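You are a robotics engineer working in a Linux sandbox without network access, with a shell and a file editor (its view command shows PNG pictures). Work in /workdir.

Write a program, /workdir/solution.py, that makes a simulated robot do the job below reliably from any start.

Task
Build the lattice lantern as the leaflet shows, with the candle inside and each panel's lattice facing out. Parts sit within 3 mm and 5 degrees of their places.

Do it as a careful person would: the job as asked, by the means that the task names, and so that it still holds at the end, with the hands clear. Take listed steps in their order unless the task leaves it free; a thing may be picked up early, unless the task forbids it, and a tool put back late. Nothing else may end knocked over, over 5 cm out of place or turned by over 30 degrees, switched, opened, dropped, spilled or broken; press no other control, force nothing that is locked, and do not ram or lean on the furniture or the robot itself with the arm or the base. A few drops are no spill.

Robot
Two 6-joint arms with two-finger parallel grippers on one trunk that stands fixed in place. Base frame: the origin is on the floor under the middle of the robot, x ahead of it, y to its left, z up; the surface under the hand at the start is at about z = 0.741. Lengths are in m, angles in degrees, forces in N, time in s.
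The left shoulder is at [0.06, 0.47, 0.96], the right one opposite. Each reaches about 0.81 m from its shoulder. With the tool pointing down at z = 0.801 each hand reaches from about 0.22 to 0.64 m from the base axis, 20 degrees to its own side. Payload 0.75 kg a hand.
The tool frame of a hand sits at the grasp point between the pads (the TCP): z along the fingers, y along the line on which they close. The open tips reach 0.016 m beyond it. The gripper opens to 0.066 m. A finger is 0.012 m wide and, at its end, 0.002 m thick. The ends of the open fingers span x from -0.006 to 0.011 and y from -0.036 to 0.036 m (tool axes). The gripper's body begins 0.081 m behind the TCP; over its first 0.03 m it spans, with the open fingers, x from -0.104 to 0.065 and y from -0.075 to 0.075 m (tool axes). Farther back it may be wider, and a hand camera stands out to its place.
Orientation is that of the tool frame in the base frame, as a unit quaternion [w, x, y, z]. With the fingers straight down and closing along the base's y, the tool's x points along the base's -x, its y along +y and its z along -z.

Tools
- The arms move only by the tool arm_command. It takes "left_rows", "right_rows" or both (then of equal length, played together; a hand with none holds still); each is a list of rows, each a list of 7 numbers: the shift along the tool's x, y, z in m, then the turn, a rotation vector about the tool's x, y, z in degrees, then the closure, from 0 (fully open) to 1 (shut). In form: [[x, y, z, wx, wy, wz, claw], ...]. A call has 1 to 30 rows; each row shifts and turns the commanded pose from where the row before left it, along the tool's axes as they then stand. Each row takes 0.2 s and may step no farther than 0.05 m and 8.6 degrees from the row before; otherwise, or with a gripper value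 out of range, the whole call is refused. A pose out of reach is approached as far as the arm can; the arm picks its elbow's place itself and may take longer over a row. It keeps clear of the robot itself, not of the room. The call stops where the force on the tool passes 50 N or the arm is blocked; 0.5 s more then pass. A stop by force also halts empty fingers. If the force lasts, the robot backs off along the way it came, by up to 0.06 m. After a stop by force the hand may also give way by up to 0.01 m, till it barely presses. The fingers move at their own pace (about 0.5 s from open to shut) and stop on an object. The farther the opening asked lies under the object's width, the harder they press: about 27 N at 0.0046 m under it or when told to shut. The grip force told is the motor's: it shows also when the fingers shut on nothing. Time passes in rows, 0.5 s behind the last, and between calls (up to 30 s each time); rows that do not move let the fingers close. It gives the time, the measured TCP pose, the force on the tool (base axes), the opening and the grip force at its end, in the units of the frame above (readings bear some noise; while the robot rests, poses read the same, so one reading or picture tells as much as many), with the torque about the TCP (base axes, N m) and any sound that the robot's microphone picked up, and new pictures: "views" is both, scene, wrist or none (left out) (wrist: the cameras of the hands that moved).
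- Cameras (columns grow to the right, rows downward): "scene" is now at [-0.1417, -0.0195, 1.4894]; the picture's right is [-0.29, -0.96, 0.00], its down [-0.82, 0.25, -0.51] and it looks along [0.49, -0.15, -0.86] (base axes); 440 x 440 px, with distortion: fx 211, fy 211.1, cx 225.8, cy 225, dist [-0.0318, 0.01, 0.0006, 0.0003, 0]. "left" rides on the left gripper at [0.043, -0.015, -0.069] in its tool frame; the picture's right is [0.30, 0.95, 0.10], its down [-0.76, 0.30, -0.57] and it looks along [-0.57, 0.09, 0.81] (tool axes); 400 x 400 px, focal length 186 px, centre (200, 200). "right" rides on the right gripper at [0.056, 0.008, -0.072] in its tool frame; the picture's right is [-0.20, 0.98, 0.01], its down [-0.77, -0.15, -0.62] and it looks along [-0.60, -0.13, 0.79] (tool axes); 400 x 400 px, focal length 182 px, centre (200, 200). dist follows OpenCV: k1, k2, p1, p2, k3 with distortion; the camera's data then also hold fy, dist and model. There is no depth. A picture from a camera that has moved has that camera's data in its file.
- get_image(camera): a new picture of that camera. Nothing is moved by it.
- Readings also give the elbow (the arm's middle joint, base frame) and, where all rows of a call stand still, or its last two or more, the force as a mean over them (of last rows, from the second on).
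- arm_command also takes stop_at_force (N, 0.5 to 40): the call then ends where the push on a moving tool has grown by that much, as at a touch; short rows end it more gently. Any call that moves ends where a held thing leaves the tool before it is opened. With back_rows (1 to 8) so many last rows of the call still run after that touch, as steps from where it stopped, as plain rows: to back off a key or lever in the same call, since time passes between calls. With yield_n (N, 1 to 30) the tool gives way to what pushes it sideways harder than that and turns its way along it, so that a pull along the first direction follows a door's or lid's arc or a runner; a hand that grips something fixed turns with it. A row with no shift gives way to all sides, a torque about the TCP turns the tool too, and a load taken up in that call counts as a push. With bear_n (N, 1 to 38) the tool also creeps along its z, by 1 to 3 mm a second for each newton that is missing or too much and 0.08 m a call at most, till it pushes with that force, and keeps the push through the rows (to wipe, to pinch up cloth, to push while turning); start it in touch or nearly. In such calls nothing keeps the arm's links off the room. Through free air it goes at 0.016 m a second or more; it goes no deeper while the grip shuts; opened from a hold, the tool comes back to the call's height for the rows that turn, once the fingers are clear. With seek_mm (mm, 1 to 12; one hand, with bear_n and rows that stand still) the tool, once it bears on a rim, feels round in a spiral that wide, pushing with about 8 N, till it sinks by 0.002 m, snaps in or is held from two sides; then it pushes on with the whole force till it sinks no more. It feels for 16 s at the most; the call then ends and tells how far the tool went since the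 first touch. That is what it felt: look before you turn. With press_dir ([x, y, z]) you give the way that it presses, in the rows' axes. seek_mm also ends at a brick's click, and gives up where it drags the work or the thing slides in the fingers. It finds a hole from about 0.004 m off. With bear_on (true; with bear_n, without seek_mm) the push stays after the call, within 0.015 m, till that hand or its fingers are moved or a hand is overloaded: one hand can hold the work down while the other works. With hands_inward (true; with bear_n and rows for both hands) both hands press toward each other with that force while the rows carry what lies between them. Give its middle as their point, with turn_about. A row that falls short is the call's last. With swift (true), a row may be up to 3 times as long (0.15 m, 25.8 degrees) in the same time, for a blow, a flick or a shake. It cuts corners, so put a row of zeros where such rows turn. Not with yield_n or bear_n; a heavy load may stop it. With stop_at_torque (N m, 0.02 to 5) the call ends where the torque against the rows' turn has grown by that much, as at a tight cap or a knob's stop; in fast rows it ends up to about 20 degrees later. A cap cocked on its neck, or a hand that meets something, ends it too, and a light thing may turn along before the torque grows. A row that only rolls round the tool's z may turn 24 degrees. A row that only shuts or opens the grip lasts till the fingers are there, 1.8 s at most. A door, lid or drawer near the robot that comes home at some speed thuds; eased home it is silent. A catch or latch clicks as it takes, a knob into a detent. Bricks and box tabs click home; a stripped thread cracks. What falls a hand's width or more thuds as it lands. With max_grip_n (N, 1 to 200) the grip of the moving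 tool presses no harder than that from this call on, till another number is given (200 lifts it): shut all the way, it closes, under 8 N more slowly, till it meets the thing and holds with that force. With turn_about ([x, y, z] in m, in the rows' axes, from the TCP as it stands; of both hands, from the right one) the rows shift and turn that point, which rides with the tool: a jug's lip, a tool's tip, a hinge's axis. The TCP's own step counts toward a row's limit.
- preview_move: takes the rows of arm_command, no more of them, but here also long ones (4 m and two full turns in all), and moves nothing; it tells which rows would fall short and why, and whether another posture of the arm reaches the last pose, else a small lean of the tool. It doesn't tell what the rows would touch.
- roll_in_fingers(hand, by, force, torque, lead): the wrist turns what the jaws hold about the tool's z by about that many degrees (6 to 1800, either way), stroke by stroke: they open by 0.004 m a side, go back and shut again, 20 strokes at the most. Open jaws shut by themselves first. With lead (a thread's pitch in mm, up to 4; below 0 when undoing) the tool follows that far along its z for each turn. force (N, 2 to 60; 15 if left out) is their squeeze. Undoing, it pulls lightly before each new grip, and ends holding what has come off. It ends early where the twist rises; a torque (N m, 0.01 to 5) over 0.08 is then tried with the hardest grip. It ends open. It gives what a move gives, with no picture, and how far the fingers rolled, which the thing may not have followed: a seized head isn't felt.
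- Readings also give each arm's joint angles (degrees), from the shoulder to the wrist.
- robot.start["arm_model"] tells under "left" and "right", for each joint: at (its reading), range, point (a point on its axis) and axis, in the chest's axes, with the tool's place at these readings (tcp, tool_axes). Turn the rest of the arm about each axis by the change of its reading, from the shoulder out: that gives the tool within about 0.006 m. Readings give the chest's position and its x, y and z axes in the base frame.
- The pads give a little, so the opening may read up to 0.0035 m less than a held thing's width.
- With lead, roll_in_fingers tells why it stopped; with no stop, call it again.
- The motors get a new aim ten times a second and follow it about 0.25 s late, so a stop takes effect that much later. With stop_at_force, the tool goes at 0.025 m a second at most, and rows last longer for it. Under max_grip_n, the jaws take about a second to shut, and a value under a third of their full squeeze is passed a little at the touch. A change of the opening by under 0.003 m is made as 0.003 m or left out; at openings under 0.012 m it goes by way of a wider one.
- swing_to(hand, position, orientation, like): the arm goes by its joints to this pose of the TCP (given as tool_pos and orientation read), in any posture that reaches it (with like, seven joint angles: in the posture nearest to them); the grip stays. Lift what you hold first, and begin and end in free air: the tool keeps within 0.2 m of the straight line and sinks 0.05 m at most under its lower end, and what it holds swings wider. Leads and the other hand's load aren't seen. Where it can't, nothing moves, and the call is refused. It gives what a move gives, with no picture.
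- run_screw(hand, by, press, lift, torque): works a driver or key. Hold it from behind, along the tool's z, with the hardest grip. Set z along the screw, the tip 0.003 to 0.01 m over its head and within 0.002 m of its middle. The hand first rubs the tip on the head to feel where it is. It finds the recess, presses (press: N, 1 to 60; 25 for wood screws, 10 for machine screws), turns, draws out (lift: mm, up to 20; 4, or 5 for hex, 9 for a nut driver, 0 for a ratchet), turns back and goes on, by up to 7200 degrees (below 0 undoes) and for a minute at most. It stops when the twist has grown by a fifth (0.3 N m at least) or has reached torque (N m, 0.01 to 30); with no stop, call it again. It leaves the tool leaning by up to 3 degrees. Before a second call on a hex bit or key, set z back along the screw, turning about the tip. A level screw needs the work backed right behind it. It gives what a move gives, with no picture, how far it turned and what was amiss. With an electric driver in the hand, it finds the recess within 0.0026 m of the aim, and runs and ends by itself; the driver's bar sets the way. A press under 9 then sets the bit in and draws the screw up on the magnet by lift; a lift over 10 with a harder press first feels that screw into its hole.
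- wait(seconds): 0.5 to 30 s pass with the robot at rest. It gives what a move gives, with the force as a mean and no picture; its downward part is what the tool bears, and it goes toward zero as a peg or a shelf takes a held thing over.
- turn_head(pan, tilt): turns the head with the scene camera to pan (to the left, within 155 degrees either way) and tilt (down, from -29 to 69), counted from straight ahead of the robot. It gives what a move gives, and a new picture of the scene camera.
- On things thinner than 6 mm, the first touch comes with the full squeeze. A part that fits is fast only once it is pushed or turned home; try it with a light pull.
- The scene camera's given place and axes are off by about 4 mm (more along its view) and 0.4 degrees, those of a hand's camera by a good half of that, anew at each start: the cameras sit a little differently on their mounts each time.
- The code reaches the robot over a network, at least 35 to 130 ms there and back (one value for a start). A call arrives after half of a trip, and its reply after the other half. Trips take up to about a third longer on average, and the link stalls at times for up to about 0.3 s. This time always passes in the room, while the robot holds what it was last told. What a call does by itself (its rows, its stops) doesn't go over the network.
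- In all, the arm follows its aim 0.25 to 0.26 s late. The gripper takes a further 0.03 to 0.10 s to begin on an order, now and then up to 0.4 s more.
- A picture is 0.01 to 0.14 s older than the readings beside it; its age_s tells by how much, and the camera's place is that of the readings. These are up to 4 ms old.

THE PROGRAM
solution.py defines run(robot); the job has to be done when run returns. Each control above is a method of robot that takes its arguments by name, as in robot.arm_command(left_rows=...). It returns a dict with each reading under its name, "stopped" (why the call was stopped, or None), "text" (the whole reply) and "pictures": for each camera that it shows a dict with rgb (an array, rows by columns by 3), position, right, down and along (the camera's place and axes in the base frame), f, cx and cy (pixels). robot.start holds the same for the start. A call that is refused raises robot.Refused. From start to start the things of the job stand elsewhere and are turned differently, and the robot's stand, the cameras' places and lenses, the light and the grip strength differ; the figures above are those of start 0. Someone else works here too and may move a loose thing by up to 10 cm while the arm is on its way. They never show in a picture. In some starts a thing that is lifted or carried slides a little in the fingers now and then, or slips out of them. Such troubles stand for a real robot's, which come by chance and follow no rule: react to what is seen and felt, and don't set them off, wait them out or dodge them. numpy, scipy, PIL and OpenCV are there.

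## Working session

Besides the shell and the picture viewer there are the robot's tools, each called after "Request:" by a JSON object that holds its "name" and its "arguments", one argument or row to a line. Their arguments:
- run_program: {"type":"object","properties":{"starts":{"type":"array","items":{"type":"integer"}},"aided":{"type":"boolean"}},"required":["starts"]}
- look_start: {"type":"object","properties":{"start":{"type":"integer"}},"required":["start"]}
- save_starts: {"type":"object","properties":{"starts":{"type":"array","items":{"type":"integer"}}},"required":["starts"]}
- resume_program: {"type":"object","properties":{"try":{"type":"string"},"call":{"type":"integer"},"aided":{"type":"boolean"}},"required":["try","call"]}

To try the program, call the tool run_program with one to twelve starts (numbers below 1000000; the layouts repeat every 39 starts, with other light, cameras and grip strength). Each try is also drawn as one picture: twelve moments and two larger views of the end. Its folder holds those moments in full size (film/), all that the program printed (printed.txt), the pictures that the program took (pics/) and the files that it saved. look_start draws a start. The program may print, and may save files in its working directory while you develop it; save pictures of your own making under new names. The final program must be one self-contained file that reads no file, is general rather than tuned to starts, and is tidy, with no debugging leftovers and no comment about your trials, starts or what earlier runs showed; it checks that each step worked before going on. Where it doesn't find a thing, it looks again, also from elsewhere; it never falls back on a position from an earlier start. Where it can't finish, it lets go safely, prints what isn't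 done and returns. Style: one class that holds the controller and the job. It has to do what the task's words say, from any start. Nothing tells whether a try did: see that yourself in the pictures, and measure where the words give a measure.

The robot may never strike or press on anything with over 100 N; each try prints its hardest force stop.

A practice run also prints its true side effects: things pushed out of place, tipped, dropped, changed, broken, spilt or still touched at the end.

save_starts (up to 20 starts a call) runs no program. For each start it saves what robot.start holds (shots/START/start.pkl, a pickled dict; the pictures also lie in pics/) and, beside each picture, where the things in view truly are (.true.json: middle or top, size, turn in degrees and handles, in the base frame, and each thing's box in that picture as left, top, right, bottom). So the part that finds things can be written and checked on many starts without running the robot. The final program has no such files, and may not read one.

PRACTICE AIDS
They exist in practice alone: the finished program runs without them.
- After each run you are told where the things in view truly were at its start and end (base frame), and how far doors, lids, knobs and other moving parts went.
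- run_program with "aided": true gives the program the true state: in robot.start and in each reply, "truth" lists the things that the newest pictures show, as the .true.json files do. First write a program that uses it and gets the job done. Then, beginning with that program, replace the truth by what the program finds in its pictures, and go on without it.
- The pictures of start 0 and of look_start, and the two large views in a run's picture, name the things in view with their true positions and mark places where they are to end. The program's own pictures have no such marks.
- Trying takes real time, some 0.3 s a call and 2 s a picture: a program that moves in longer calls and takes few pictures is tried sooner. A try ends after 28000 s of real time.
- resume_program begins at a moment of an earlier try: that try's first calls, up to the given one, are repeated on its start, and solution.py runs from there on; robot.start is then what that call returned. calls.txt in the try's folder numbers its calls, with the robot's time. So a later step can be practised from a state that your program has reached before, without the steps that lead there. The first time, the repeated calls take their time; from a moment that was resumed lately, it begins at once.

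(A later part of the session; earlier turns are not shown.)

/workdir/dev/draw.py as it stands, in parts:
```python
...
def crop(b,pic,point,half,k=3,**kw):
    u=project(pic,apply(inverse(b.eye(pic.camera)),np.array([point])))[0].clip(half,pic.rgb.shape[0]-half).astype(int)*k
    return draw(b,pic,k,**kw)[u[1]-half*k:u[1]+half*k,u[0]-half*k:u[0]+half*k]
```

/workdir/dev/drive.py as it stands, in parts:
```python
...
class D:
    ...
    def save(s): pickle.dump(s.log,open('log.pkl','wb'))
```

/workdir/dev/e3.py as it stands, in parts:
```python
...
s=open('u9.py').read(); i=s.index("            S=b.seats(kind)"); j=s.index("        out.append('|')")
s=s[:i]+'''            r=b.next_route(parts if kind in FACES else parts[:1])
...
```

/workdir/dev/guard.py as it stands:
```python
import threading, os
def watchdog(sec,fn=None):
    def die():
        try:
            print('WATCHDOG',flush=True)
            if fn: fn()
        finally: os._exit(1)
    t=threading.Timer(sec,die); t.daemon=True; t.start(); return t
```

View /workdir/runs/036_start85/film.png

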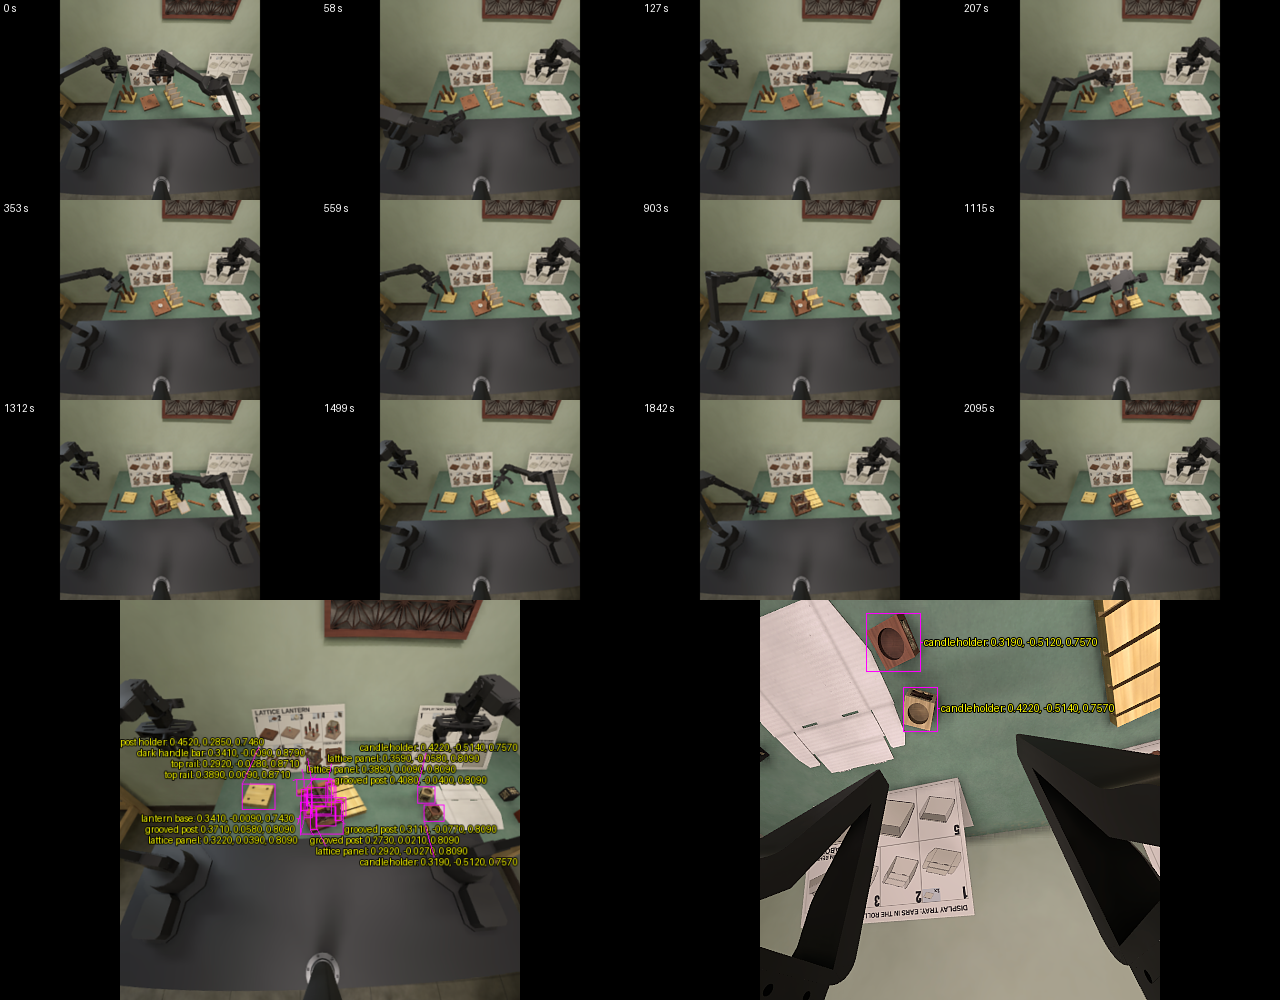

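```bash
cd /workdir && cmp solution.py dev/lantern.py && cmp solution.py runs/036_start85/solution.py && echo "same as tested" && python -c "
from PIL import Image
import glob
fs=['08_1312s','09_1499s','10_1842s','11_2095s']
ims=[Image.open('runs/036_start85/film/%s.png'%f).convert('RGB') for f in fs]
print(ims[0].size)
W,H=ims[0].size
out=Image.new('RGB',(1400,1000))
for i,im in enumerate(ims):
    c=im.crop((int(W*.30),int(H*.33),int(W*.79),int(H*.68))).resize((700,500),Image.LANCZOS)
    out.paste(c,((i%2)*700,(i//2)*500))
out.save('v/s85_frames.png')
"; for d in runs/036_start*; do echo "== $d"; sort $d/printed.txt | uniq -c; done; grep -n "PATIENCE" solution.py
```

```text
same as tested
(640, 400)
== runs/036_start126
== runs/036_start78
      1 Trouble: rail 1 is not where it was
      1 Trouble: rail 2 sat askew in the fingers
== runs/036_start79
== runs/036_start80
      1 Trouble: panel 1 does not run in its grooves
== runs/036_start81
      2 Trouble: handle 1 cannot be made out
== runs/036_start82
== runs/036_start83
      1 Trouble: base 1 is not where it was
== runs/036_start84
== runs/036_start85
      1 Trouble: panel 1 does not run in its grooves
      9 Trouble: panel 4 cannot be brought to a seat
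      1 Trouble: panel 4 does not run in its grooves
      1 Trouble: panel 4 is not where it was
      6 Trouble: panel 4 lies where it cannot be taken
      1 Trouble: the right arm finds no free way
== runs/036_start86
== runs/036_start88
== runs/036_start89
      1 Trouble: post 2 has left its place
      1 Trouble: post 3 has left its place
477:PATIENCE = 16                                                  # troubles after which the job is given up
1981:        while (self.undone() or not self.reviewed) and troubles < PATIENCE:
```

View /workdir/v/s85_frames.png

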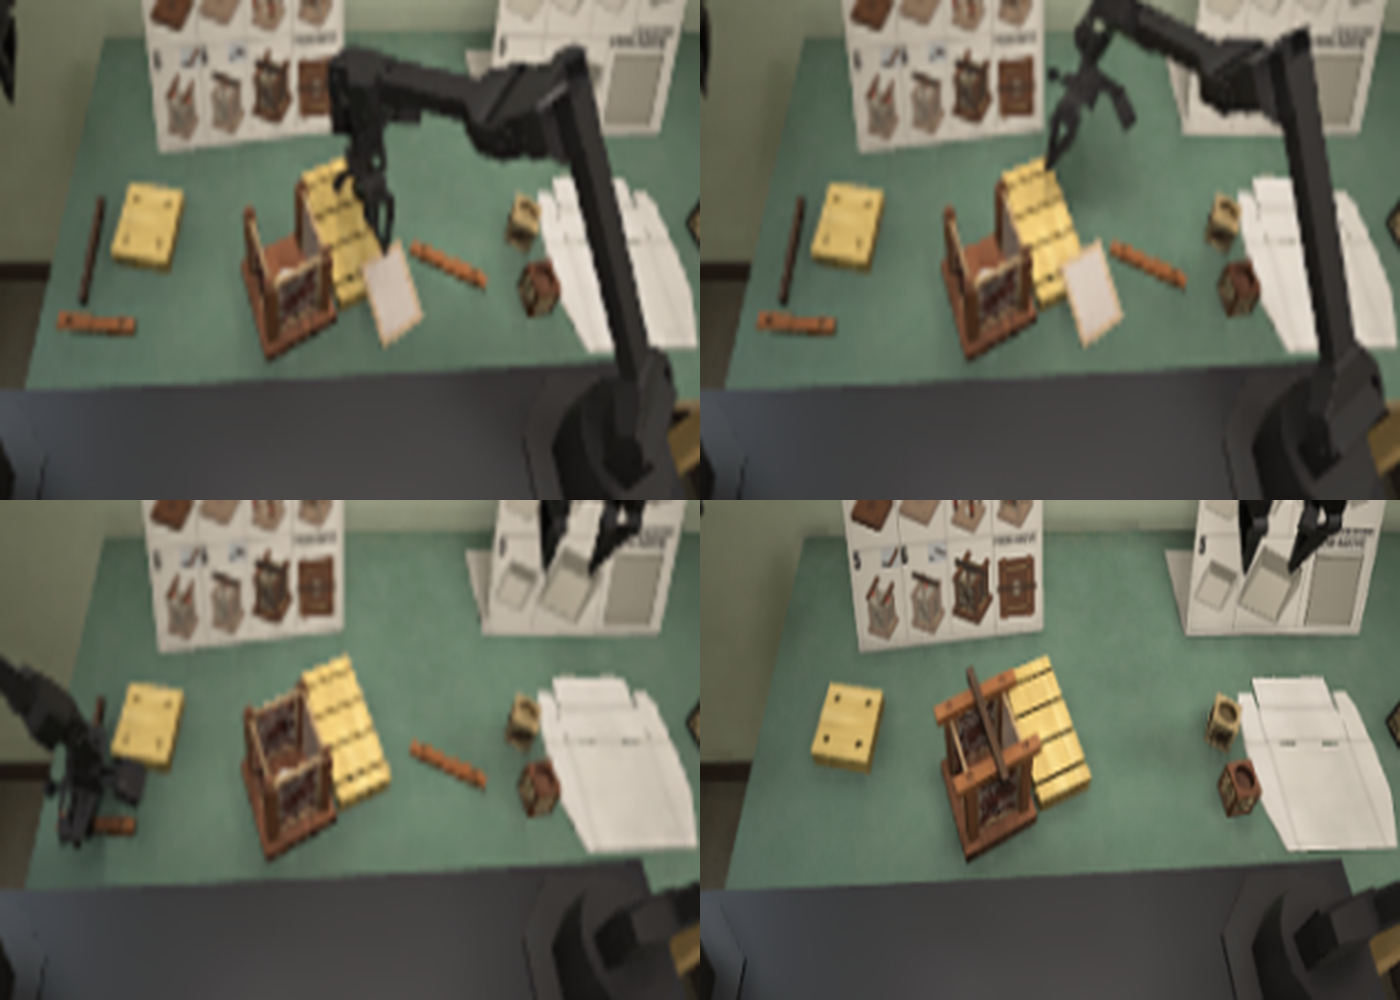

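```bash
cd /workdir && awk '$2>1200 && $2<1720' runs/036_start85/calls.txt | awk '{printf "%s:%s:%s  ", $1,$2,substr($4,1,3)} END {print ""}'; ls runs/036_start85/pics | grep png | sed -n 165,260p | tr '\n' ' '; cat dev/vw.py; cat dev/sol_dev.py; cat dev/sol_res.py; cat dev/sm.sh
```

```text
543:1201.1:arm  544:1204.8:arm  545:1204.9:get  546:1205.1:get  547:1206.6:arm  548:1208.2:arm  549:1209.8:arm  550:1213.6:arm  551:1213.6:get  552:1213.8:get  553:1216.1:arm  554:1218.5:arm  555:1220.7:arm  556:1222.9:arm  557:1225.3:arm  558:1227.2:arm  559:1229.0:arm  560:1231.4:arm  561:1231.5:get  562:1231.6:get  563:1233.7:arm  564:1238.5:arm  565:1240.7:arm  566:1245.3:arm  567:1245.3:get  568:1250.5:arm  569:1250.5:get  570:1253.2:arm  571:1253.3:get  572:1259.8:arm  573:1259.8:get  574:1266.5:arm  575:1268.7:arm  576:1268.8:get  577:1275.5:arm  578:1278.4:arm  579:1278.5:get  580:1285.2:arm  581:1286.2:arm  582:1286.3:get  583:1299.4:arm  584:1305.9:arm  585:1307.7:arm  586:1307.8:get  587:1312.4:arm  588:1312.5:get  589:1315.0:arm  590:1319.2:arm  591:1319.3:get  592:1324.5:arm  593:1324.6:get  594:1327.4:arm  595:1327.4:get  596:1333.3:arm  597:1333.4:get  598:1340.5:arm  599:1342.2:arm  600:1342.3:get  601:1349.1:arm  602:1352.1:arm  603:1352.2:get  604:1358.8:arm  605:1359.8:arm  606:1359.9:get  607:1371.0:arm  608:1371.0:get  609:1375.5:arm  610:1375.6:get  611:1380.7:arm  612:1380.8:get  613:1384.5:arm  614:1384.6:get  615:1390.9:arm  616:1391.0:get  617:1396.5:arm  618:1396.5:get  619:1409.3:arm  620:1409.4:get  621:1413.3:arm  622:1413.3:get  623:1416.0:arm  624:1421.6:arm  625:1421.7:get  626:1426.8:arm  627:1426.9:get  628:1431.4:arm  629:1431.4:get  630:1438.1:arm  631:1439.7:arm  632:1439.8:get  633:1446.5:arm  634:1447.8:arm  635:1447.9:get  636:1452.4:arm  637:1452.5:get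  638:1459.2:arm  639:1460.8:arm  640:1460.8:get  641:1474.0:arm  642:1480.3:arm  643:1480.4:get  644:1485.9:arm  645:1486.0:get  646:1489.7:arm  647:1489.8:get  648:1495.1:arm  649:1495.1:get  650:1499.3:arm  651:1499.4:get  652:1502.9:arm  653:1503.0:get  654:1509.1:arm  655:1509.1:get  656:1514.6:arm  657:1514.7:get  658:1518.3:arm  659:1518.4:get  660:1522.7:arm  661:1522.7:get  662:1529.1:arm  663:1529.2:get  664:1534.9:arm  665:1534.9:get  666:1539.9:arm  667:1539.9:get  668:1546.4:arm  669:1546.5:get  670:1558.7:arm  671:1560.5:arm  672:1566.3:arm  673:1566.3:get  674:1569.4:arm  675:1574.2:arm  676:1574.2:get  677:1577.9:arm  678:1578.0:get  679:1582.2:arm  680:1582.2:get  681:1588.5:arm  682:1588.6:get  683:1592.1:arm  684:1592.2:get  685:1598.9:arm  686:1599.0:get  687:1605.7:arm  688:1606.5:arm  689:1606.6:get  690:1620.5:arm  691:1620.5:get  692:1627.3:arm  693:1628.5:arm  694:1628.5:get  695:1632.9:arm  696:1639.5:arm  697:1639.5:get  698:1641.2:arm  699:1643.0:arm  700:1644.5:arm  701:1645.9:arm  702:1647.7:arm  703:1650.3:arm  704:1656.9:arm  705:1661.2:arm  706:1662.9:arm  707:1663.0:get  708:1663.1:get  709:1665.1:arm  710:1671.3:arm  711:1671.4:get  712:1671.5:get  713:1673.2:arm  714:1675.0:arm  715:1676.8:arm  716:1678.4:arm  717:1680.0:arm  718:1681.7:arm  719:1683.5:arm  720:1685.9:arm  721:1692.1:arm  722:1694.5:arm  723:1699.3:arm  724:1701.1:arm  725:1701.2:get  726:1701.4:get  727:1708.9:arm  728:1715.3:arm  729:1715.3:get  
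589_right.png 591_left.png 592_right.png 598_left.png 599_right.png 604_left.png 605_right.png 614_left.png 615_right.png 621_scene.png 623_left.png 625_left.png 627_left.png 630_left.png 633_left.png 636_left.png 640_right.png 643_right.png 646_scene.png 648_left.png 650_left.png 652_left.png 655_left.png 658_left.png 661_left.png 663_left.png 665_left.png 667_left.png 669_left.png 672_left.png 674_left.png 676_left.png 678_left.png 681_scene.png 683_left.png 685_left.png 688_left.png 691_left.png 693_left.png 696_left.png 699_right.png 701_right.png 703_right.png 705_right.png 708_right.png 710_right.png 712_right.png 714_right.png 716_right.png 718_right.png 720_right.png 722_right.png 724_right.png 726_right.png 730_left.png 733_scene.png 735_right.png 737_right.png 739_right.png 741_right.png 743_right.png 746_right.png 748_right.png 751_right.png 754_right.png 765_left.png 766_right.png 769_left.png 770_right.png 783_right.png 784_left.png 787_right.png 791_right.png 796_right.png 797_left.png 803_right.png 804_left.png 806_right.png 807_left.png 812_right.png 813_left.png 816_right.png 817_left.png 826_right.png 827_left.png 831_left.png 833_left.png 837_left.png 859_right.png 860_left.png 862_right.png 863_left.png 871_right.png 872_left.png 876_right.png 877_left.png from rl import *
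import sys
view(sys.argv[1],[int(a) for a in sys.argv[3:] if a!='raw'],float(sys.argv[2]),raw='raw' in sys.argv)
import sys; sys.path.insert(0,'/workdir/dev')
import wrap
def run(robot): wrap.run(robot,limit=6000)
import sys; sys.path.insert(0,'/workdir/dev')
import wrap
def run(robot): wrap.run(robot,limit=6000,resume=[('032_start87',644),('032_start54',231),('032_start53',654)])
cd /workdir/runs; for d in $1_*; do echo ${d#*_} $(grep PECKS $d/log.txt | awk '{printf "%s%s%s ",substr($3,1,2),$4,($5>0?"r":"")}') $(grep -c ' pass ' $d/log.txt)p $(grep ' slide' $d/log.txt | awk '{printf "%s ",$3}') $(tail -1 $d/log.txt); done
```

```bash
cd /workdir && sed -n 255,493p src/a_head.py
```

```text
    for low in np.argwhere(full):
        if left[tuple(low)]:
            high = low + 1
            for axis in (Z, Y, X):
                for end in range(high[axis] + 1, full.shape[axis] + 1):
                    if full[tuple(map(slice, low, np.where(unit[axis], end, high)))].all():
                        high[axis] = end
            left[tuple(map(slice, low, high))] = False
            boxes.append([[line[i] for line, i in zip(grid, corner)] for corner in (low, high)])
    return shape(edges + list(rings), boxes, solids)


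def ring(radius, height, outward, upward):
    """A level round edge, as four arcs."""
    arcs = np.linspace(0, 2 * np.pi, 60, endpoint=False).reshape(4, -1)
    return [[np.r_[radius * MM * c, radius * MM * s, height * MM, -s, c, 0, outward * c, outward * s, 0, 0, 0, upward]
             for c, s in zip(np.cos(arc), np.sin(arc))] for arc in arcs]


def shape(edges, boxes, hulls):
    """A shape has edges to track, boxes that block the view and hulls to keep clear of."""
    rows = [np.r_[row, number] for number, edge in enumerate(edges) for row in edge]
    return Record(edges=np.array(rows), boxes=np.array(boxes), hulls=np.array(hulls))


PITCH = 52                                                     # from the lantern's middle to its posts, mm
ROLLS, TUMBLES, QUARTERS = (turn(axis, np.arange(4) * 90 * DEG) for axis in (X, Y, Z))
TWELFTHS = turn(Z, np.arange(12) * 30 * DEG)
CORNERS = ((-1, -1), (1, -1), (1, 1), (-1, 1))
RACK_SLOTS = (-84, -28, 28, 84)
POST = [box(20, 20, 12, 122), box(10, 10, 0, 134)]
GROOVES = [box(5, 7, 12, 122, x=7.5), box(7, 5, 12, 122, y=7.5),
           box(5, 7, 12, 122, x=-7.5), box(7, 5, 12, 122, y=-7.5)]
SHAPES = {
    "base": carve([box(148, 148, 0, 22)], [box(10.6, 10.6, 9, 22, PITCH * x, PITCH * y) for x, y in CORNERS],
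                  ring(20.4, 22, -1, 1)),
    "holder": carve([box(120, 120, 0, 28)]),
    "rack": carve([box(110, 220, 0, 28)], [box(110, 6.8, 10, 28, y=y) for y in RACK_SLOTS]),
    "candle": shape(ring(19, 20, 1, 1) + ring(19, 0, 1, -1),
                    [box(34, 16, 0, 20), box(26, 26, 0, 20), box(16, 34, 0, 20), box(7, 7, 20, 38)],
                    [box(36, 36, 0, 20), box(8, 8, 20, 38)]),
    "post": carve(POST, GROOVES[:2]),
    "unseen post": carve(POST),
    "panel": carve([box(93, 6, 0, 109)]),
    "rail": carve([box(156, 20, 0, 14)],
                  [box(10.6, 10.6, 0, 14, x=PITCH), box(10.6, 10.6, 0, 14, x=-PITCH), box(12.8, 20, 9, 14)]),
    "handle": carve([box(168, 12, 0, 22)], [box(20.8, 12, 0, 5, x=PITCH), box(20.8, 12, 0, 5, x=-PITCH)]),
}
# Faces that differ: their distance from the middle, the half-width of their dark zone, the place of
# their light border (all mm), and the axes they lie on. The model has the dark ones on the plus side.
FACES = {"post": (10, 1.5, 6.75, (X, Y)), "panel": (3, 25, 42.5, (Y,))}
BARS = ("rail", "handle")                                      # too slim for pictures to show how they are rolled
MISSES = 2                                                     # pictures without a part after which it is sought
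CONVINCING = 0.22                                              # least edge score of a part that is really there
CERTAIN = 0.35                                                 # the same where many poses have been tried
OBVIOUS = 0.45                                                 # a stand with this score needs no second check
# How much redder and how much brighter than the table each kind looks, as logarithms.
COLOURS = {"base": (0.63, -0.1), "holder": (0.42, 0.1), "rack": (0.36, 0.2), "candle": (0.23, 0.75),
           "post": (0.6, -0.7), "panel": (0.3, 0.2), "rail": (0.6, -0.1), "handle": (0.42, -0.8)}

# How each kind is taken: its width between the fingers (the second one holds after a fall) and how much wider
# they open; in how many turns about its upright axis; the heights over its seat at which it can catch, grouped
# by the strokes that pass them; and where the fingertips may end (x, y, z, and a cost). Lengths are in mm.
HANDLING = {
    "base": Record(widths=[53.6], spare=16, turns=2, ledges=[[0]], spots=[(0, -47.2, 18, 0)]),
    "rack": Record(widths=[22.6], spare=4, turns=2, ledges=[[0]], spots=[(x, -98.7, 23.5, 0) for x in (0, -30, 30)]),
    "candle": Record(widths=[37.5], spare=16, turns=24, ledges=[[5]], spots=[(0, 0, 8, 0)]),
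    "post": Record(widths=[20], spare=16, turns=4, ledges=[[12]], spots=[(0, 0, 103, 0), (0, 0, 65, 1), (0, 0, 30, 2)]),
    "panel": Record(widths=[6, 10], spare=16, turns=2, ledges=[[121], [110]],
                    spots=[(x, 0, 96, (x / 25) ** 2) for x in (0, -16, 16, -33, 33)]),
    "rail": Record(widths=[20, 14], spare=16, turns=2, ledges=[[12]],
                   spots=[(x, 0, 3, (x / 35) ** 2) for x in (-14, 14, -35, 35, -66, 66)]),
    "handle": Record(widths=[12, 22], spare=16, turns=2, ledges=[[10, 5]],
                     spots=[(x, 0, 8, (x / 35) ** 2) for x in (0, -15, 15, -30, 30, -72, 72)]),
}
# The spirals in which each kind is rubbed on a rim till it drops in. A rubbed panel would tip the posts.
RUBS = {"candle": [(5, 5, 0)], "post": [(5, 5, 0)], "panel": [], "rail": [(5, 5, 0)],
        "handle": [(3, 10, 2), (9, 3, 0), (3, 11, 2)]}
ORDER = ("candle", "post", "panel", "rail", "handle")          # as on the leaflet
# The turns in which each kind can lie, and those about its middle that leave its outline much alike.
RESTS = {"candle": ROLLS[:2], "post": TUMBLES[1] @ TWELFTHS[:4], "panel": QUARTERS[:2] @ ROLLS[1],
         "rail": ROLLS, "handle": ROLLS}
LIKENESSES = {"base": QUARTERS, "holder": QUARTERS, "rack": QUARTERS[::2], "candle": QUARTERS[:1],
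              "post": QUARTERS[:2] @ ROLLS[::2], "panel": TUMBLES, "rail": ROLLS, "handle": ROLLS}


def fingertips_at(places, yaws, tilts):
    """Tool poses, turned and tilted from straight down, whose fingertips reach down to these places."""
    rise = (4 * np.cos(tilts) + 5.75 * abs(np.sin(tilts))) * MM
    return shift(*places.T) @ shift(z=rise) @ turn(Z, yaws) @ turn(Y, tilts) @ DOWN @ inverse(PINCH)


def grasps(kind, scale, all_round):
    """Tool poses, in the part's axes, at which it can be pinched from above or from all round, and their costs."""
    way, hull = HANDLING[kind], SHAPES[kind].hulls[0] * scale
    side, index, yaws, tilts = combinations(range(len(LIKENESSES[kind]) if all_round else 1), range(len(way.spots)),
                                            np.arange(way.turns) * 2 * np.pi / way.turns, np.arange(-72, 73, 12) * DEG)
    sides, spots, size = LIKENESSES[kind][side], np.array(way.spots)[index], hull[1] - hull[0]
    places = (spots[:, :3] * scale * MM - hull.mean(0)) * abs(size @ sides[:, :3, :3]) / size
    tools = shift(*hull.mean(0)) @ sides @ fingertips_at(places, yaws, tilts)
    corners = apply(inverse(tools), box_points(SHAPES[kind].hulls[-1] * scale, 0.02))
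    fits = gaps(corners, np.zeros(1), [(shift(), bounds) for bounds in HAND_BOXES]) > 0.01
    return tools, np.where(fits, spots[:, 3] + (tilts / (36 * DEG)) ** 2, np.inf)


def slipped(grasp, tool, give):
    """The grasp nearest to a tool pose that a part gets by sliding between pads that give so many mm."""
    limits = spread((np.inf, give, np.inf), (0.6 * give, np.inf, 0.6 * give))
    return grasp @ PINCH @ twist(between(grasp @ PINCH, tool @ PINCH).clip(-limits, limits)) @ inverse(PINCH)


def spiral(along, across, wiggle):
    """Poses that wind out to so many millimetres along x and y and back in, wiggling by so many degrees."""
    phase = np.linspace(0, np.pi, 25)
    x, y, yaws = np.sin(phase) * [np.cos(4 * phase), np.sin(4 * phase), np.sin(9 * phase)]
    return shift(along * x * MM, across * y * MM) @ turn(Z, wiggle * yaws * DEG)


def skewed(tools, angle, opening):
    """Tool poses that lean out of the plane of their grasps, raised so that no fingertip gets lower."""
    leaning = tools @ PINCH @ turn(X, angle) @ inverse(PINCH)
    return shift(z=(abs(leaning[..., Z, Y]) - abs(tools[..., Z, Y])).clip(0) * opening / 2) @ leaning


# ---------------------------------------------------------------------------- pictures

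def develop(shot):
    """A picture without lens distortion, with its colours and a map of its edges' directions."""
    rgb, focal, centre = shot["rgb"].astype(np.float32), shot["f"], np.array([shot["cx"], shot["cy"]]) - 0.5
    if "dist" in shot:
        lens = np.array([[focal, 0, centre[0]], [0, shot["fy"], centre[1]], [0, 0, 1]])
        focal, centre = 2 * focal, 2 * centre
        plain = np.array([[focal, 0, centre[0]], [0, focal, centre[1]], [0, 0, 1]])
        size = (2 * rgb.shape[1], 2 * rgb.shape[0])
        maps = cv2.initUndistortRectifyMap(lens, np.array(shot["dist"]), None, plain, size, cv2.CV_32FC1)
        rgb = cv2.remap(rgb, *maps, cv2.INTER_CUBIC).clip(0)
    red, green, blue = np.moveaxis(np.log(cv2.GaussianBlur(rgb, (0, 0), 0.8) + 8), -1, 0)
    colour = np.dstack([red - green, (red + green + blue) / 3, green - blue])
    weighted = colour * np.float32([1, 0.6, 0.7])
    across, down = cv2.Sobel(weighted, -1, 1, 0), cv2.Sobel(weighted, -1, 0, 1)
    xx, yy, xy = (across ** 2).sum(-1), (down ** 2).sum(-1), (across * down).sum(-1)
    peak = cv2.dilate(xx + yy, np.ones((3, 3)))
    edges = cv2.GaussianBlur(np.dstack([yy - xx, -2 * xy]) / (peak + 0.05)[..., None], (0, 0), 0.7)
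    return Record(rgb=rgb, focal=focal, centre=centre, colour=colour, edges=edges)


def camera_pose(shot):
    pose = shift(*shot["position"])
    pose[:3, :3] = Rotation.from_matrix(np.column_stack([shot["right"], shot["down"], shot["along"]])).as_matrix()
    return pose


def project(picture, points):
    return points[..., :2] / points[..., 2:].clip(0.005) * picture.focal + picture.centre


def lookup(image, pixels, method=cv2.INTER_LINEAR):
    """Values of an image at a two-dimensional array of pixels."""
    return cv2.remap(image, pixels.astype(np.float32), None, method)


def in_frame(picture, pixels):
    return ((pixels > 6) & (pixels < np.array(picture.rgb.shape[1::-1]) - 7)).all(-1)


def trace(picture, poses, edges):
    """Pixels of edge points at poses in the camera's frame, and a millimetre along each edge."""
    pixels = project(picture, apply(poses, edges[:, :3]))
    return pixels, project(picture, apply(poses, edges[:, :3] + edges[:, 3:6] * MM)) - pixels + 1e-9


def balanced(edges, most=130):
    """A choice of edge points in which long edges don't drown the short ones."""
    numbers = edges[:, 12].astype(int)
    shares = np.bincount(numbers)[numbers] ** -0.5
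    shares = (shares * min(2, most / shares.sum())).clip(0, 1)
    return edges[np.diff(np.floor(np.cumsum(shares)), prepend=0) > 0]


def edge_match(picture, poses, edges):
    """How well the picture's edges follow the given ones at each pose, from -1 to 1."""
    pixels, along = trace(picture, poses, edges)
    found, u, v = lookup(picture.edges, pixels), along[..., 0], along[..., 1]
    return ((found[..., 0] * (u * u - v * v) + found[..., 1] * 2 * u * v) / (u * u + v * v)).mean(-1)


def edge_peaks(picture, pixels, normals):
    """Offsets along the normals, and strengths, of the picture's edges near the pixels."""
    steps = np.arange(-4, 4.1, 0.5)
    lines = pixels[:, None] + steps[:, None] * normals[:, None]
    aside = normals[:, None, ::-1] * [1, -1]
    profile = sum(lookup(picture.rgb, lines + side * aside, cv2.INTER_CUBIC) for side in (-1, 0, 1)) / 3
    slope = profile[:, 2:] - profile[:, :-2]
    power = np.sqrt(slope.mean(-1) ** 2 + 6 * slope.var(-1))
    before, here, after = power[:, :-2], power[:, 1:-1], power[:, 2:]
    offsets = steps[2:-2] + (0.25 * (before - after) / np.minimum(before - 2 * here + after, -1e-6)).clip(-1, 1)
    return offsets, np.where((here > before) & (here >= after) & (here > 4), here / (here + 12), 0)


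# ---------------------------------------------------------------------------- the table

CELL = 0.005
GRID_X, GRID_Y = np.arange(0.15, 0.85, CELL), np.arange(-0.7, 0.7, CELL)
GRID = (len(GRID_X), len(GRID_Y))
STAND_OFF = 0.045                                              # how far the open hand waits behind a grasp
LIFT = 0.035                                                   # how far a picked part is raised
HOVER = 0.018                                                  # how far a part waits over its seat's mouth
POISE = 0.007                                                  # the same, just before it is lowered
ENTERED = 0.0015                                               # how far under a ledge a part has surely passed it
SLIDE = 0.012                                                  # how far a panel may slide home by itself
FINE = 0.008                                                   # spacing of the fingers' points in tight places
SKEWS = np.array([0, -10, 10, -20, 20, -31, 31, -42, 42]) * DEG  # a loose part turns into fingers that are this far off
HANDY_PLACE = np.array([0.34, -0.04])                          # where both arms work at ease
SEARCH_PLACES = [(x, y) for y in (0.12, -0.12, 0.36, -0.4) for x in (0.55, 0.3)]
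WORTH_SLIDING = 4                                              # least saving for which a stand is moved
CLEARING = 2                                                   # cost of taking a part out of the way
PASSING = 5                                                    # cost of handing a part over
MEETINGS = np.vstack([shift(x, y, 0.91) @ TWELFTHS for x, y in ((0.27, 0), (0.33, 0.08), (0.33, -0.08))])
ON_TABLE = spread((1, 1, 0), (0, 0, 0.6))                      # the ways in which a thing on the table can move
PLAY = {"rack": spread((1.5, 0.4, 0.3), (1.2, 0.2, 0.4)), "holder": spread((0.7, 0.7, 0.3), (0.3, 0.3, 11)),
        "base": spread((1.5, 1.5, 4), 1.5)}                    # how loosely a part sits in each of these
SEATED = spread((0.3, 0.3, 0.2), (0.15, 0.15, 0.8))            # how near its seat a fitted part is
PATIENCE = 16                                                  # troubles after which the job is given up


def hulls_of(mask, least):
    """Convex hulls of a mask's patches that have at least so many cells."""
    filled = np.zeros(mask.shape, np.uint8)
    mask = cv2.morphologyEx(mask.astype(np.uint8), cv2.MORPH_OPEN, np.ones((3, 3)))
    for contour in cv2.findContours(mask, cv2.RETR_EXTERNAL, cv2.CHAIN_APPROX_SIMPLE)[0]:
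        if cv2.contourArea(contour) >= least:
            cv2.fillConvexPoly(filled, cv2.convexHull(contour), 1)
    return filled


def distance_from(mask):
    """Distance of each cell from a mask, below zero inside it."""
    outside, inside = (cv2.distanceTransform(cells, cv2.DIST_L2, 5).clip(0, 200) for cells in (1 - mask, mask))
    return (outside - inside) * CELL
```

```bash
cd /workdir && ls runs/036_start85/pics | grep png | sed -n 145,185p | tr '\n' ' '; python -c "
from PIL import Image, ImageDraw
import glob,os
fs=sorted(glob.glob('runs/036_start85/pics/*.png'),key=lambda f:int(os.path.basename(f).split('_')[0]))
fs=[f for f in fs if 589<=int(os.path.basename(f).split('_')[0])<=650][:20]
out=Image.new('RGB',(5*380,4*380))
for i,f in enumerate(fs):
    im=Image.open(f).convert('RGB').resize((380,380)); ImageDraw.Draw(im).text((4,4),os.path.basename(f),fill=(255,255,0))
    out.paste(im,((i%5)*380,(i//5)*380))
out.save('v/s85_hand.png')
"; cat runs/036_start85/pics/621_scene.json | head -c 600; awk '$2>1100 && $2<1235' runs/036_start85/calls.txt | awk '{printf "%s:%s:%s  ", $1,$2,substr($4,1,3)} END {print ""}'; cat dev/wrap.py
```

```text
514_left.png 515_right.png 521_left.png 522_right.png 525_left.png 526_right.png 529_left.png 530_right.png 537_left.png 538_right.png 545_left.png 546_right.png 551_left.png 552_right.png 557_left.png 561_left.png 570_right.png 572_right.png 575_right.png 588_left.png 589_right.png 591_left.png 592_right.png 598_left.png 599_right.png 604_left.png 605_right.png 614_left.png 615_right.png 621_scene.png 623_left.png 625_left.png 627_left.png 630_left.png 633_left.png 636_left.png 640_right.png 643_right.png 646_scene.png 648_left.png 650_left.png {"position": [-0.1344, -0.0022, 1.4944], "right": [-0.0299, -0.9996, 0.0], "down":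 [-0.8206, 0.0246, -0.571], "along": [0.5707, -0.0171, -0.8209], "f": 215.3, "cx": 222.1, "cy": 226.1, "fy": 214.8, "dist": [-0.0311, -0.0045, -0.0, 0.0002, 0], "model": "radial", "age_s": 0.127}504:1104.0:arm  505:1108.7:arm  506:1108.7:get  507:1115.5:arm  508:1118.3:arm  509:1118.3:get  510:1127.3:arm  511:1131.7:arm  512:1133.5:arm  513:1134.9:arm  514:1136.7:arm  515:1138.9:arm  516:1145.5:arm  517:1148.1:arm  518:1148.2:get  519:1154.5:arm  520:1154.6:get  521:1157.2:arm  522:1163.3:arm  523:1163.4:get  524:1165.3:arm  525:1167.1:arm  526:1168.6:arm  527:1170.2:arm  528:1172.0:arm  529:1173.4:arm  530:1175.2:arm  531:1177.1:arm  532:1183.7:arm  533:1186.5:arm  534:1191.8:arm  535:1191.9:get  536:1192.0:get  537:1194.0:arm  538:1194.0:get  539:1194.2:get  540:1196.1:arm  541:1197.7:arm  542:1199.5:arm  543:1201.1:arm  544:1204.8:arm  545:1204.9:get  546:1205.1:get  547:1206.6:arm  548:1208.2:arm  549:1209.8:arm  550:1213.6:arm  551:1213.6:get  552:1213.8:get  553:1216.1:arm  554:1218.5:arm  555:1220.7:arm  556:1222.9:arm  557:1225.3:arm  558:1227.2:arm  559:1229.0:arm  560:1231.4:arm  561:1231.5:get  562:1231.6:get  563:1233.7:arm  
import os; os.environ['OMP_NUM_THREADS']=os.environ['OPENBLAS_NUM_THREADS']='1'
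import pickle,time,traceback,shutil,glob
from lantern import *
from guard import watchdog
cv2.setNumThreads(1)
np.set_printoptions(precision=1,suppress=True,linewidth=200)
U=1/spread(1,1)
class Proxy:
    def __init__(s,r): s.r=r; s.start=r.start; s.Refused=r.Refused; s.n=0; s.f=open('calls.pkl','wb'); s.log=open('log.txt','w',buffering=1); s.last=r.start
    def __getattr__(s,k):
        def f(**kw):
            r=getattr(s.r,k)(**kw); s.n+=1; s.last=r
            pickle.dump((s.n,k,kw,{**r,'pictures':{c:{a:b for a,b in p.items() if a!='rgb'} for c,p in r['pictures'].items()}}),s.f); s.f.flush()
            if r.get('stopped') or any(w in r['text'] for w in('out of reach','short','sound','thud','click','itself')):
                s.say('   !!',k,r.get('stopped'),[l[:200] for l in r['text'].split('\n') if not l.startswith(('left_','right_','chest','head','clock'))])
            return r
        return f
    def say(s,*a): print(s.n,*a,file=s.log)
def state(b): return {k:v for k,v in b.__dict__.items() if k not in('robot','cur')}
class Dev(LanternBuilder):
    cur=None
    def say(s,*a): s.robot.say(*a)
    def dump(s,name,full=False): pickle.dump({k:v for k,v in state(s).items() if full or k not in('room','shared')},open(f'st/{name}.pkl','wb'))
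    def observe(s,arm,shot,leave=()):
        s.dump('%03d'%s.robot.n); p=super().observe(arm,shot,leave); m=[f'{q.name}:{q.misses}' for q in s.parts if q.misses and q.name in s.__dict__.setdefault('miss',[])]; s.miss=[]
        if m: s.say('   missed',arm.name,*m)
        return p
    def track(s,pic,p):
        m=p.misses; r=super().track(pic,p)
        if p.misses>m: s.__dict__.setdefault('miss',[]).append(p.name)
        return r
    def fit_next(s):
        s.dump('step%03d'%s.robot.n,True); s.say('=== step',s.undone()[0].kind,'cpu=%.0f'%time.process_time(),'s=%.4f z=%.4f'%(s.scale,s.table)); return super().fit_next()
    def detect(s,pic,p,*a):
        r=super().detect(pic,p,*a); s.say('  detect',p.name,pic.camera.name,'%.2f'%r[0],None if r[1] is None else r[1][:2,3]*1000); return r
    def refit(s,p,pics,*d):
        a=p.local; r=super().refit(p,pics,*d); s.say('  refit',p.name,'%.2f'%r,between(a,p.local)*U); return r
    def align(s,*a):
        r=super().align(*a); s.lastscore=r[1]; return r
    def confirm(s,root,pics):
        s.lastscore=9
        try: return super().confirm(root,pics)
        finally: P=s.pose(root); s.say('   confirm',root.name,'%.2f'%s.lastscore,P[:2,3]*1000,'%.1f'%np.degrees(np.arctan2(P[1,0],P[0,0])),*(['now',between(s.above(s.cur,0),s.pose(s.cur))*U] if s.cur else []))
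    def grip(s,arm,p,g,skew=0.):
        s.say(' pass' if p.arm else ' pick',p.name,arm.name,'tilt %.0f'%np.degrees(np.arccos(-g[2,2])),(g@PINCH)[:3,3]*1000,'skew %.0f'%(skew/DEG))
        r=super().grip(arm,p,g,skew); s.say('  closed w=%.1f'%(arm.opening*1000),between(s.pose(p)@g,s.tool(arm))*U); return r
    def better_place(s,p):
        r=super().better_place(p)
        if r: s.say(' slide',p.name,r.arm.name,s.pose(p)[:2,3]*1000,r.way[-1][:2,3]*1000,'%.0f'%(between(s.pose(p),r.way[-1])[5]/DEG),[q.name for q in r.in_way])
        return r
    def set_down(s,p,*a):
        super().set_down(p,*a); s.say(' set down',p.name,p.local[:2,3]*1000)
    def insert(s,p):
        s.say(' insert',p.name,p.arm.name,p.seat[:3,3]*1000); s.cur=p
        try: return super().insert(p)
        finally: s.cur=None
    def check_seat(s,p,pics):
        s.say(' check',p.name); super().check_seat(p,pics); s.say(' placed',p.name)
    def pass_ledge(s,p,ledge,drift):
        r=super().pass_ledge(p,ledge,drift); s.pecks+=1; s.say('      peck',round(ledge[0]/s.scale*1000),'drift',-drift*1000,'IN' if r is None else r*1000); return r
    def sink(s,p):
        s.pecks=s.rubs=0
        try: return super().sink(p)
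        finally: s.say('  PECKS',p.kind,s.pecks,s.rubs)
    def attempt(s,step,*a):
        def f():
            try: step(*a)
            except RuntimeError: raise
            except Exception: s.say(traceback.format_exc()); print('BUG',traceback.format_exc()[-300:]); raise
        return super().attempt(f)
    def glide(s,arm,tools,*a,**k):
        if np.shape(tools)==(25,4,4): s.say('      rub',s.offset(arm.part)*U); s.rubs+=1
        super().glide(arm,tools,*a,**k)
        if np.shape(tools)==(2,4,4) and s.cur: s.say('      land',s.offset(arm.part)*U)
    def lower(s,p,h,*a,**k):
        super().lower(p,h,*a,**k); s.say('      low ','%.1f'%(h*1000),s.offset(p)*U)
def run(robot,B=Dev,limit=3000,resume=None):
    watchdog(limit); os.makedirs('st',exist_ok=True); shutil.copy('/workdir/dev/lantern.py','lantern_used.txt'); px=Proxy(robot)
    if robot.start['clock']>1:
        def load(f):
            b=B.__new__(B); b.__dict__.update(pickle.load(open(f,'rb'))); b.robot=px; b.__dict__.setdefault('reviewed',True); b.f=f; b.__dict__.setdefault('strays',[])
            for p in b.parts: p.__dict__.setdefault('fumbles',[]); p.__dict__.setdefault('rounds',0); p.__dict__.setdefault('cramped',0); p.__dict__.setdefault('grasp',None if p.local is None else inverse(p.local))
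            q=np.array([a.joints for a in b.arms]); b.read(robot.start); return abs(q-[a.joints for a in b.arms]).sum(),b
        e,b=min(map(load,[resume] if isinstance(resume,str) else [f'/workdir/runs/{r}/st/step{n:03d}.pkl' for r,n in resume]),key=lambda x:x[0]); px.n=int(b.f.split('step')[-1][:-4]); print(b.f,'%.4f'%e)
    else: b=B(px)
    import lantern; lantern.print=lambda *a:(px.say('PRINT',*a),print(px.n,*a,flush=True))
    try: b.build()
    except Exception: px.say(traceback.format_exc()); print(traceback.format_exc()[-600:])
    b.dump('end',True); px.say('END fitted',sum(p.fitted for p in b.parts),'cpu %.0f'%time.process_time()); print('fitted',sum(p.fitted for p in b.parts))
```

View /workdir/v/s85_hand.png

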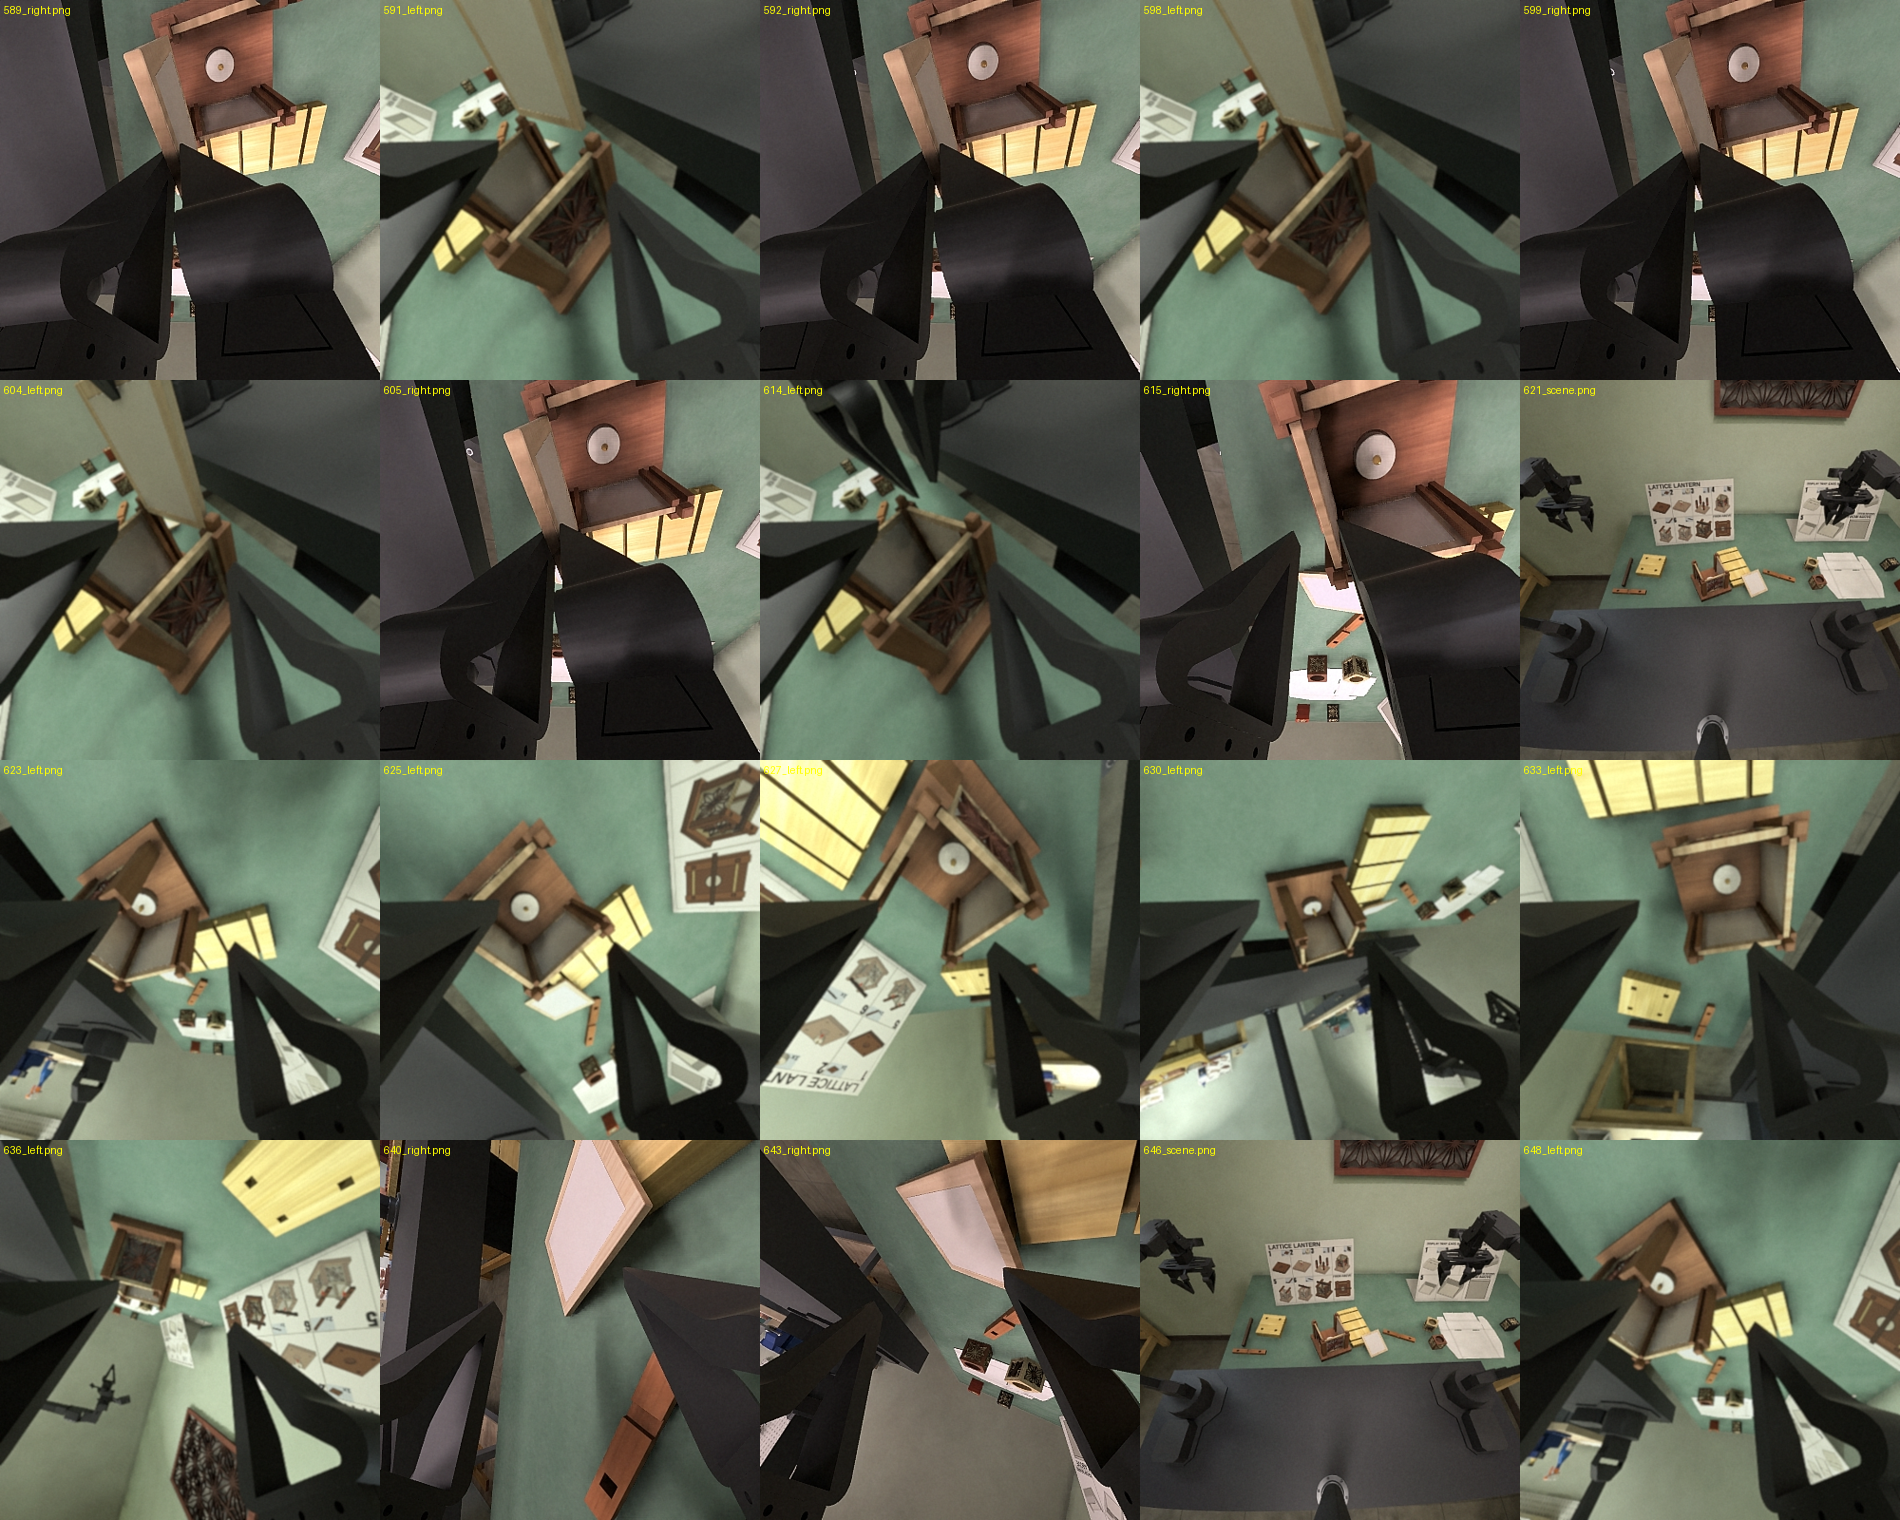

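```bash
cd /workdir && python -c "
from PIL import Image, ImageDraw
import glob,os
fs=sorted(glob.glob('runs/036_start85/pics/*.png'),key=lambda f:int(os.path.basename(f).split('_')[0]))
n=lambda f:int(os.path.basename(f).split('_')[0])
print([os.path.basename(f)[:-4] for f in fs if 330<=n(f)<=590])
fs=[f for f in fs if n(f)<=589][-24:]
out=Image.new('RGB',(6*330,4*330))
for i,f in enumerate(fs):
    im=Image.open(f).convert('RGB').resize((330,330)); ImageDraw.Draw(im).text((4,4),os.path.basename(f),fill=(255,255,0))
    out.paste(im,((i%6)*330,(i//6)*330))
out.save('v/s85_hand2.png')
"
```

```text
['332_right', '335_right', '337_right', '339_right', '341_right', '344_right', '355_left', '356_right', '358_left', '359_right', '367_left', '368_right', '374_left', '375_right', '384_left', '385_right', '389_right', '393_right', '396_right', '400_right', '413_left', '414_right', '416_left', '417_right', '420_left', '421_right', '425_left', '426_right', '428_left', '429_right', '432_left', '433_right', '437_left', '438_right', '444_left', '446_left', '452_left', '453_right', '455_left', '456_right', '460_left', '461_right', '470_left', '471_right', '480_left', '481_right', '485_right', '488_right', '492_right', '503_left', '504_right', '506_left', '507_right', '514_left', '515_right', '521_left', '522_right', '525_left', '526_right', '529_left', '530_right', '537_left', '538_right', '545_left', '546_right', '551_left', '552_right', '557_left', '561_left', '570_right', '572_right', '575_right', '588_left', '589_right']
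```

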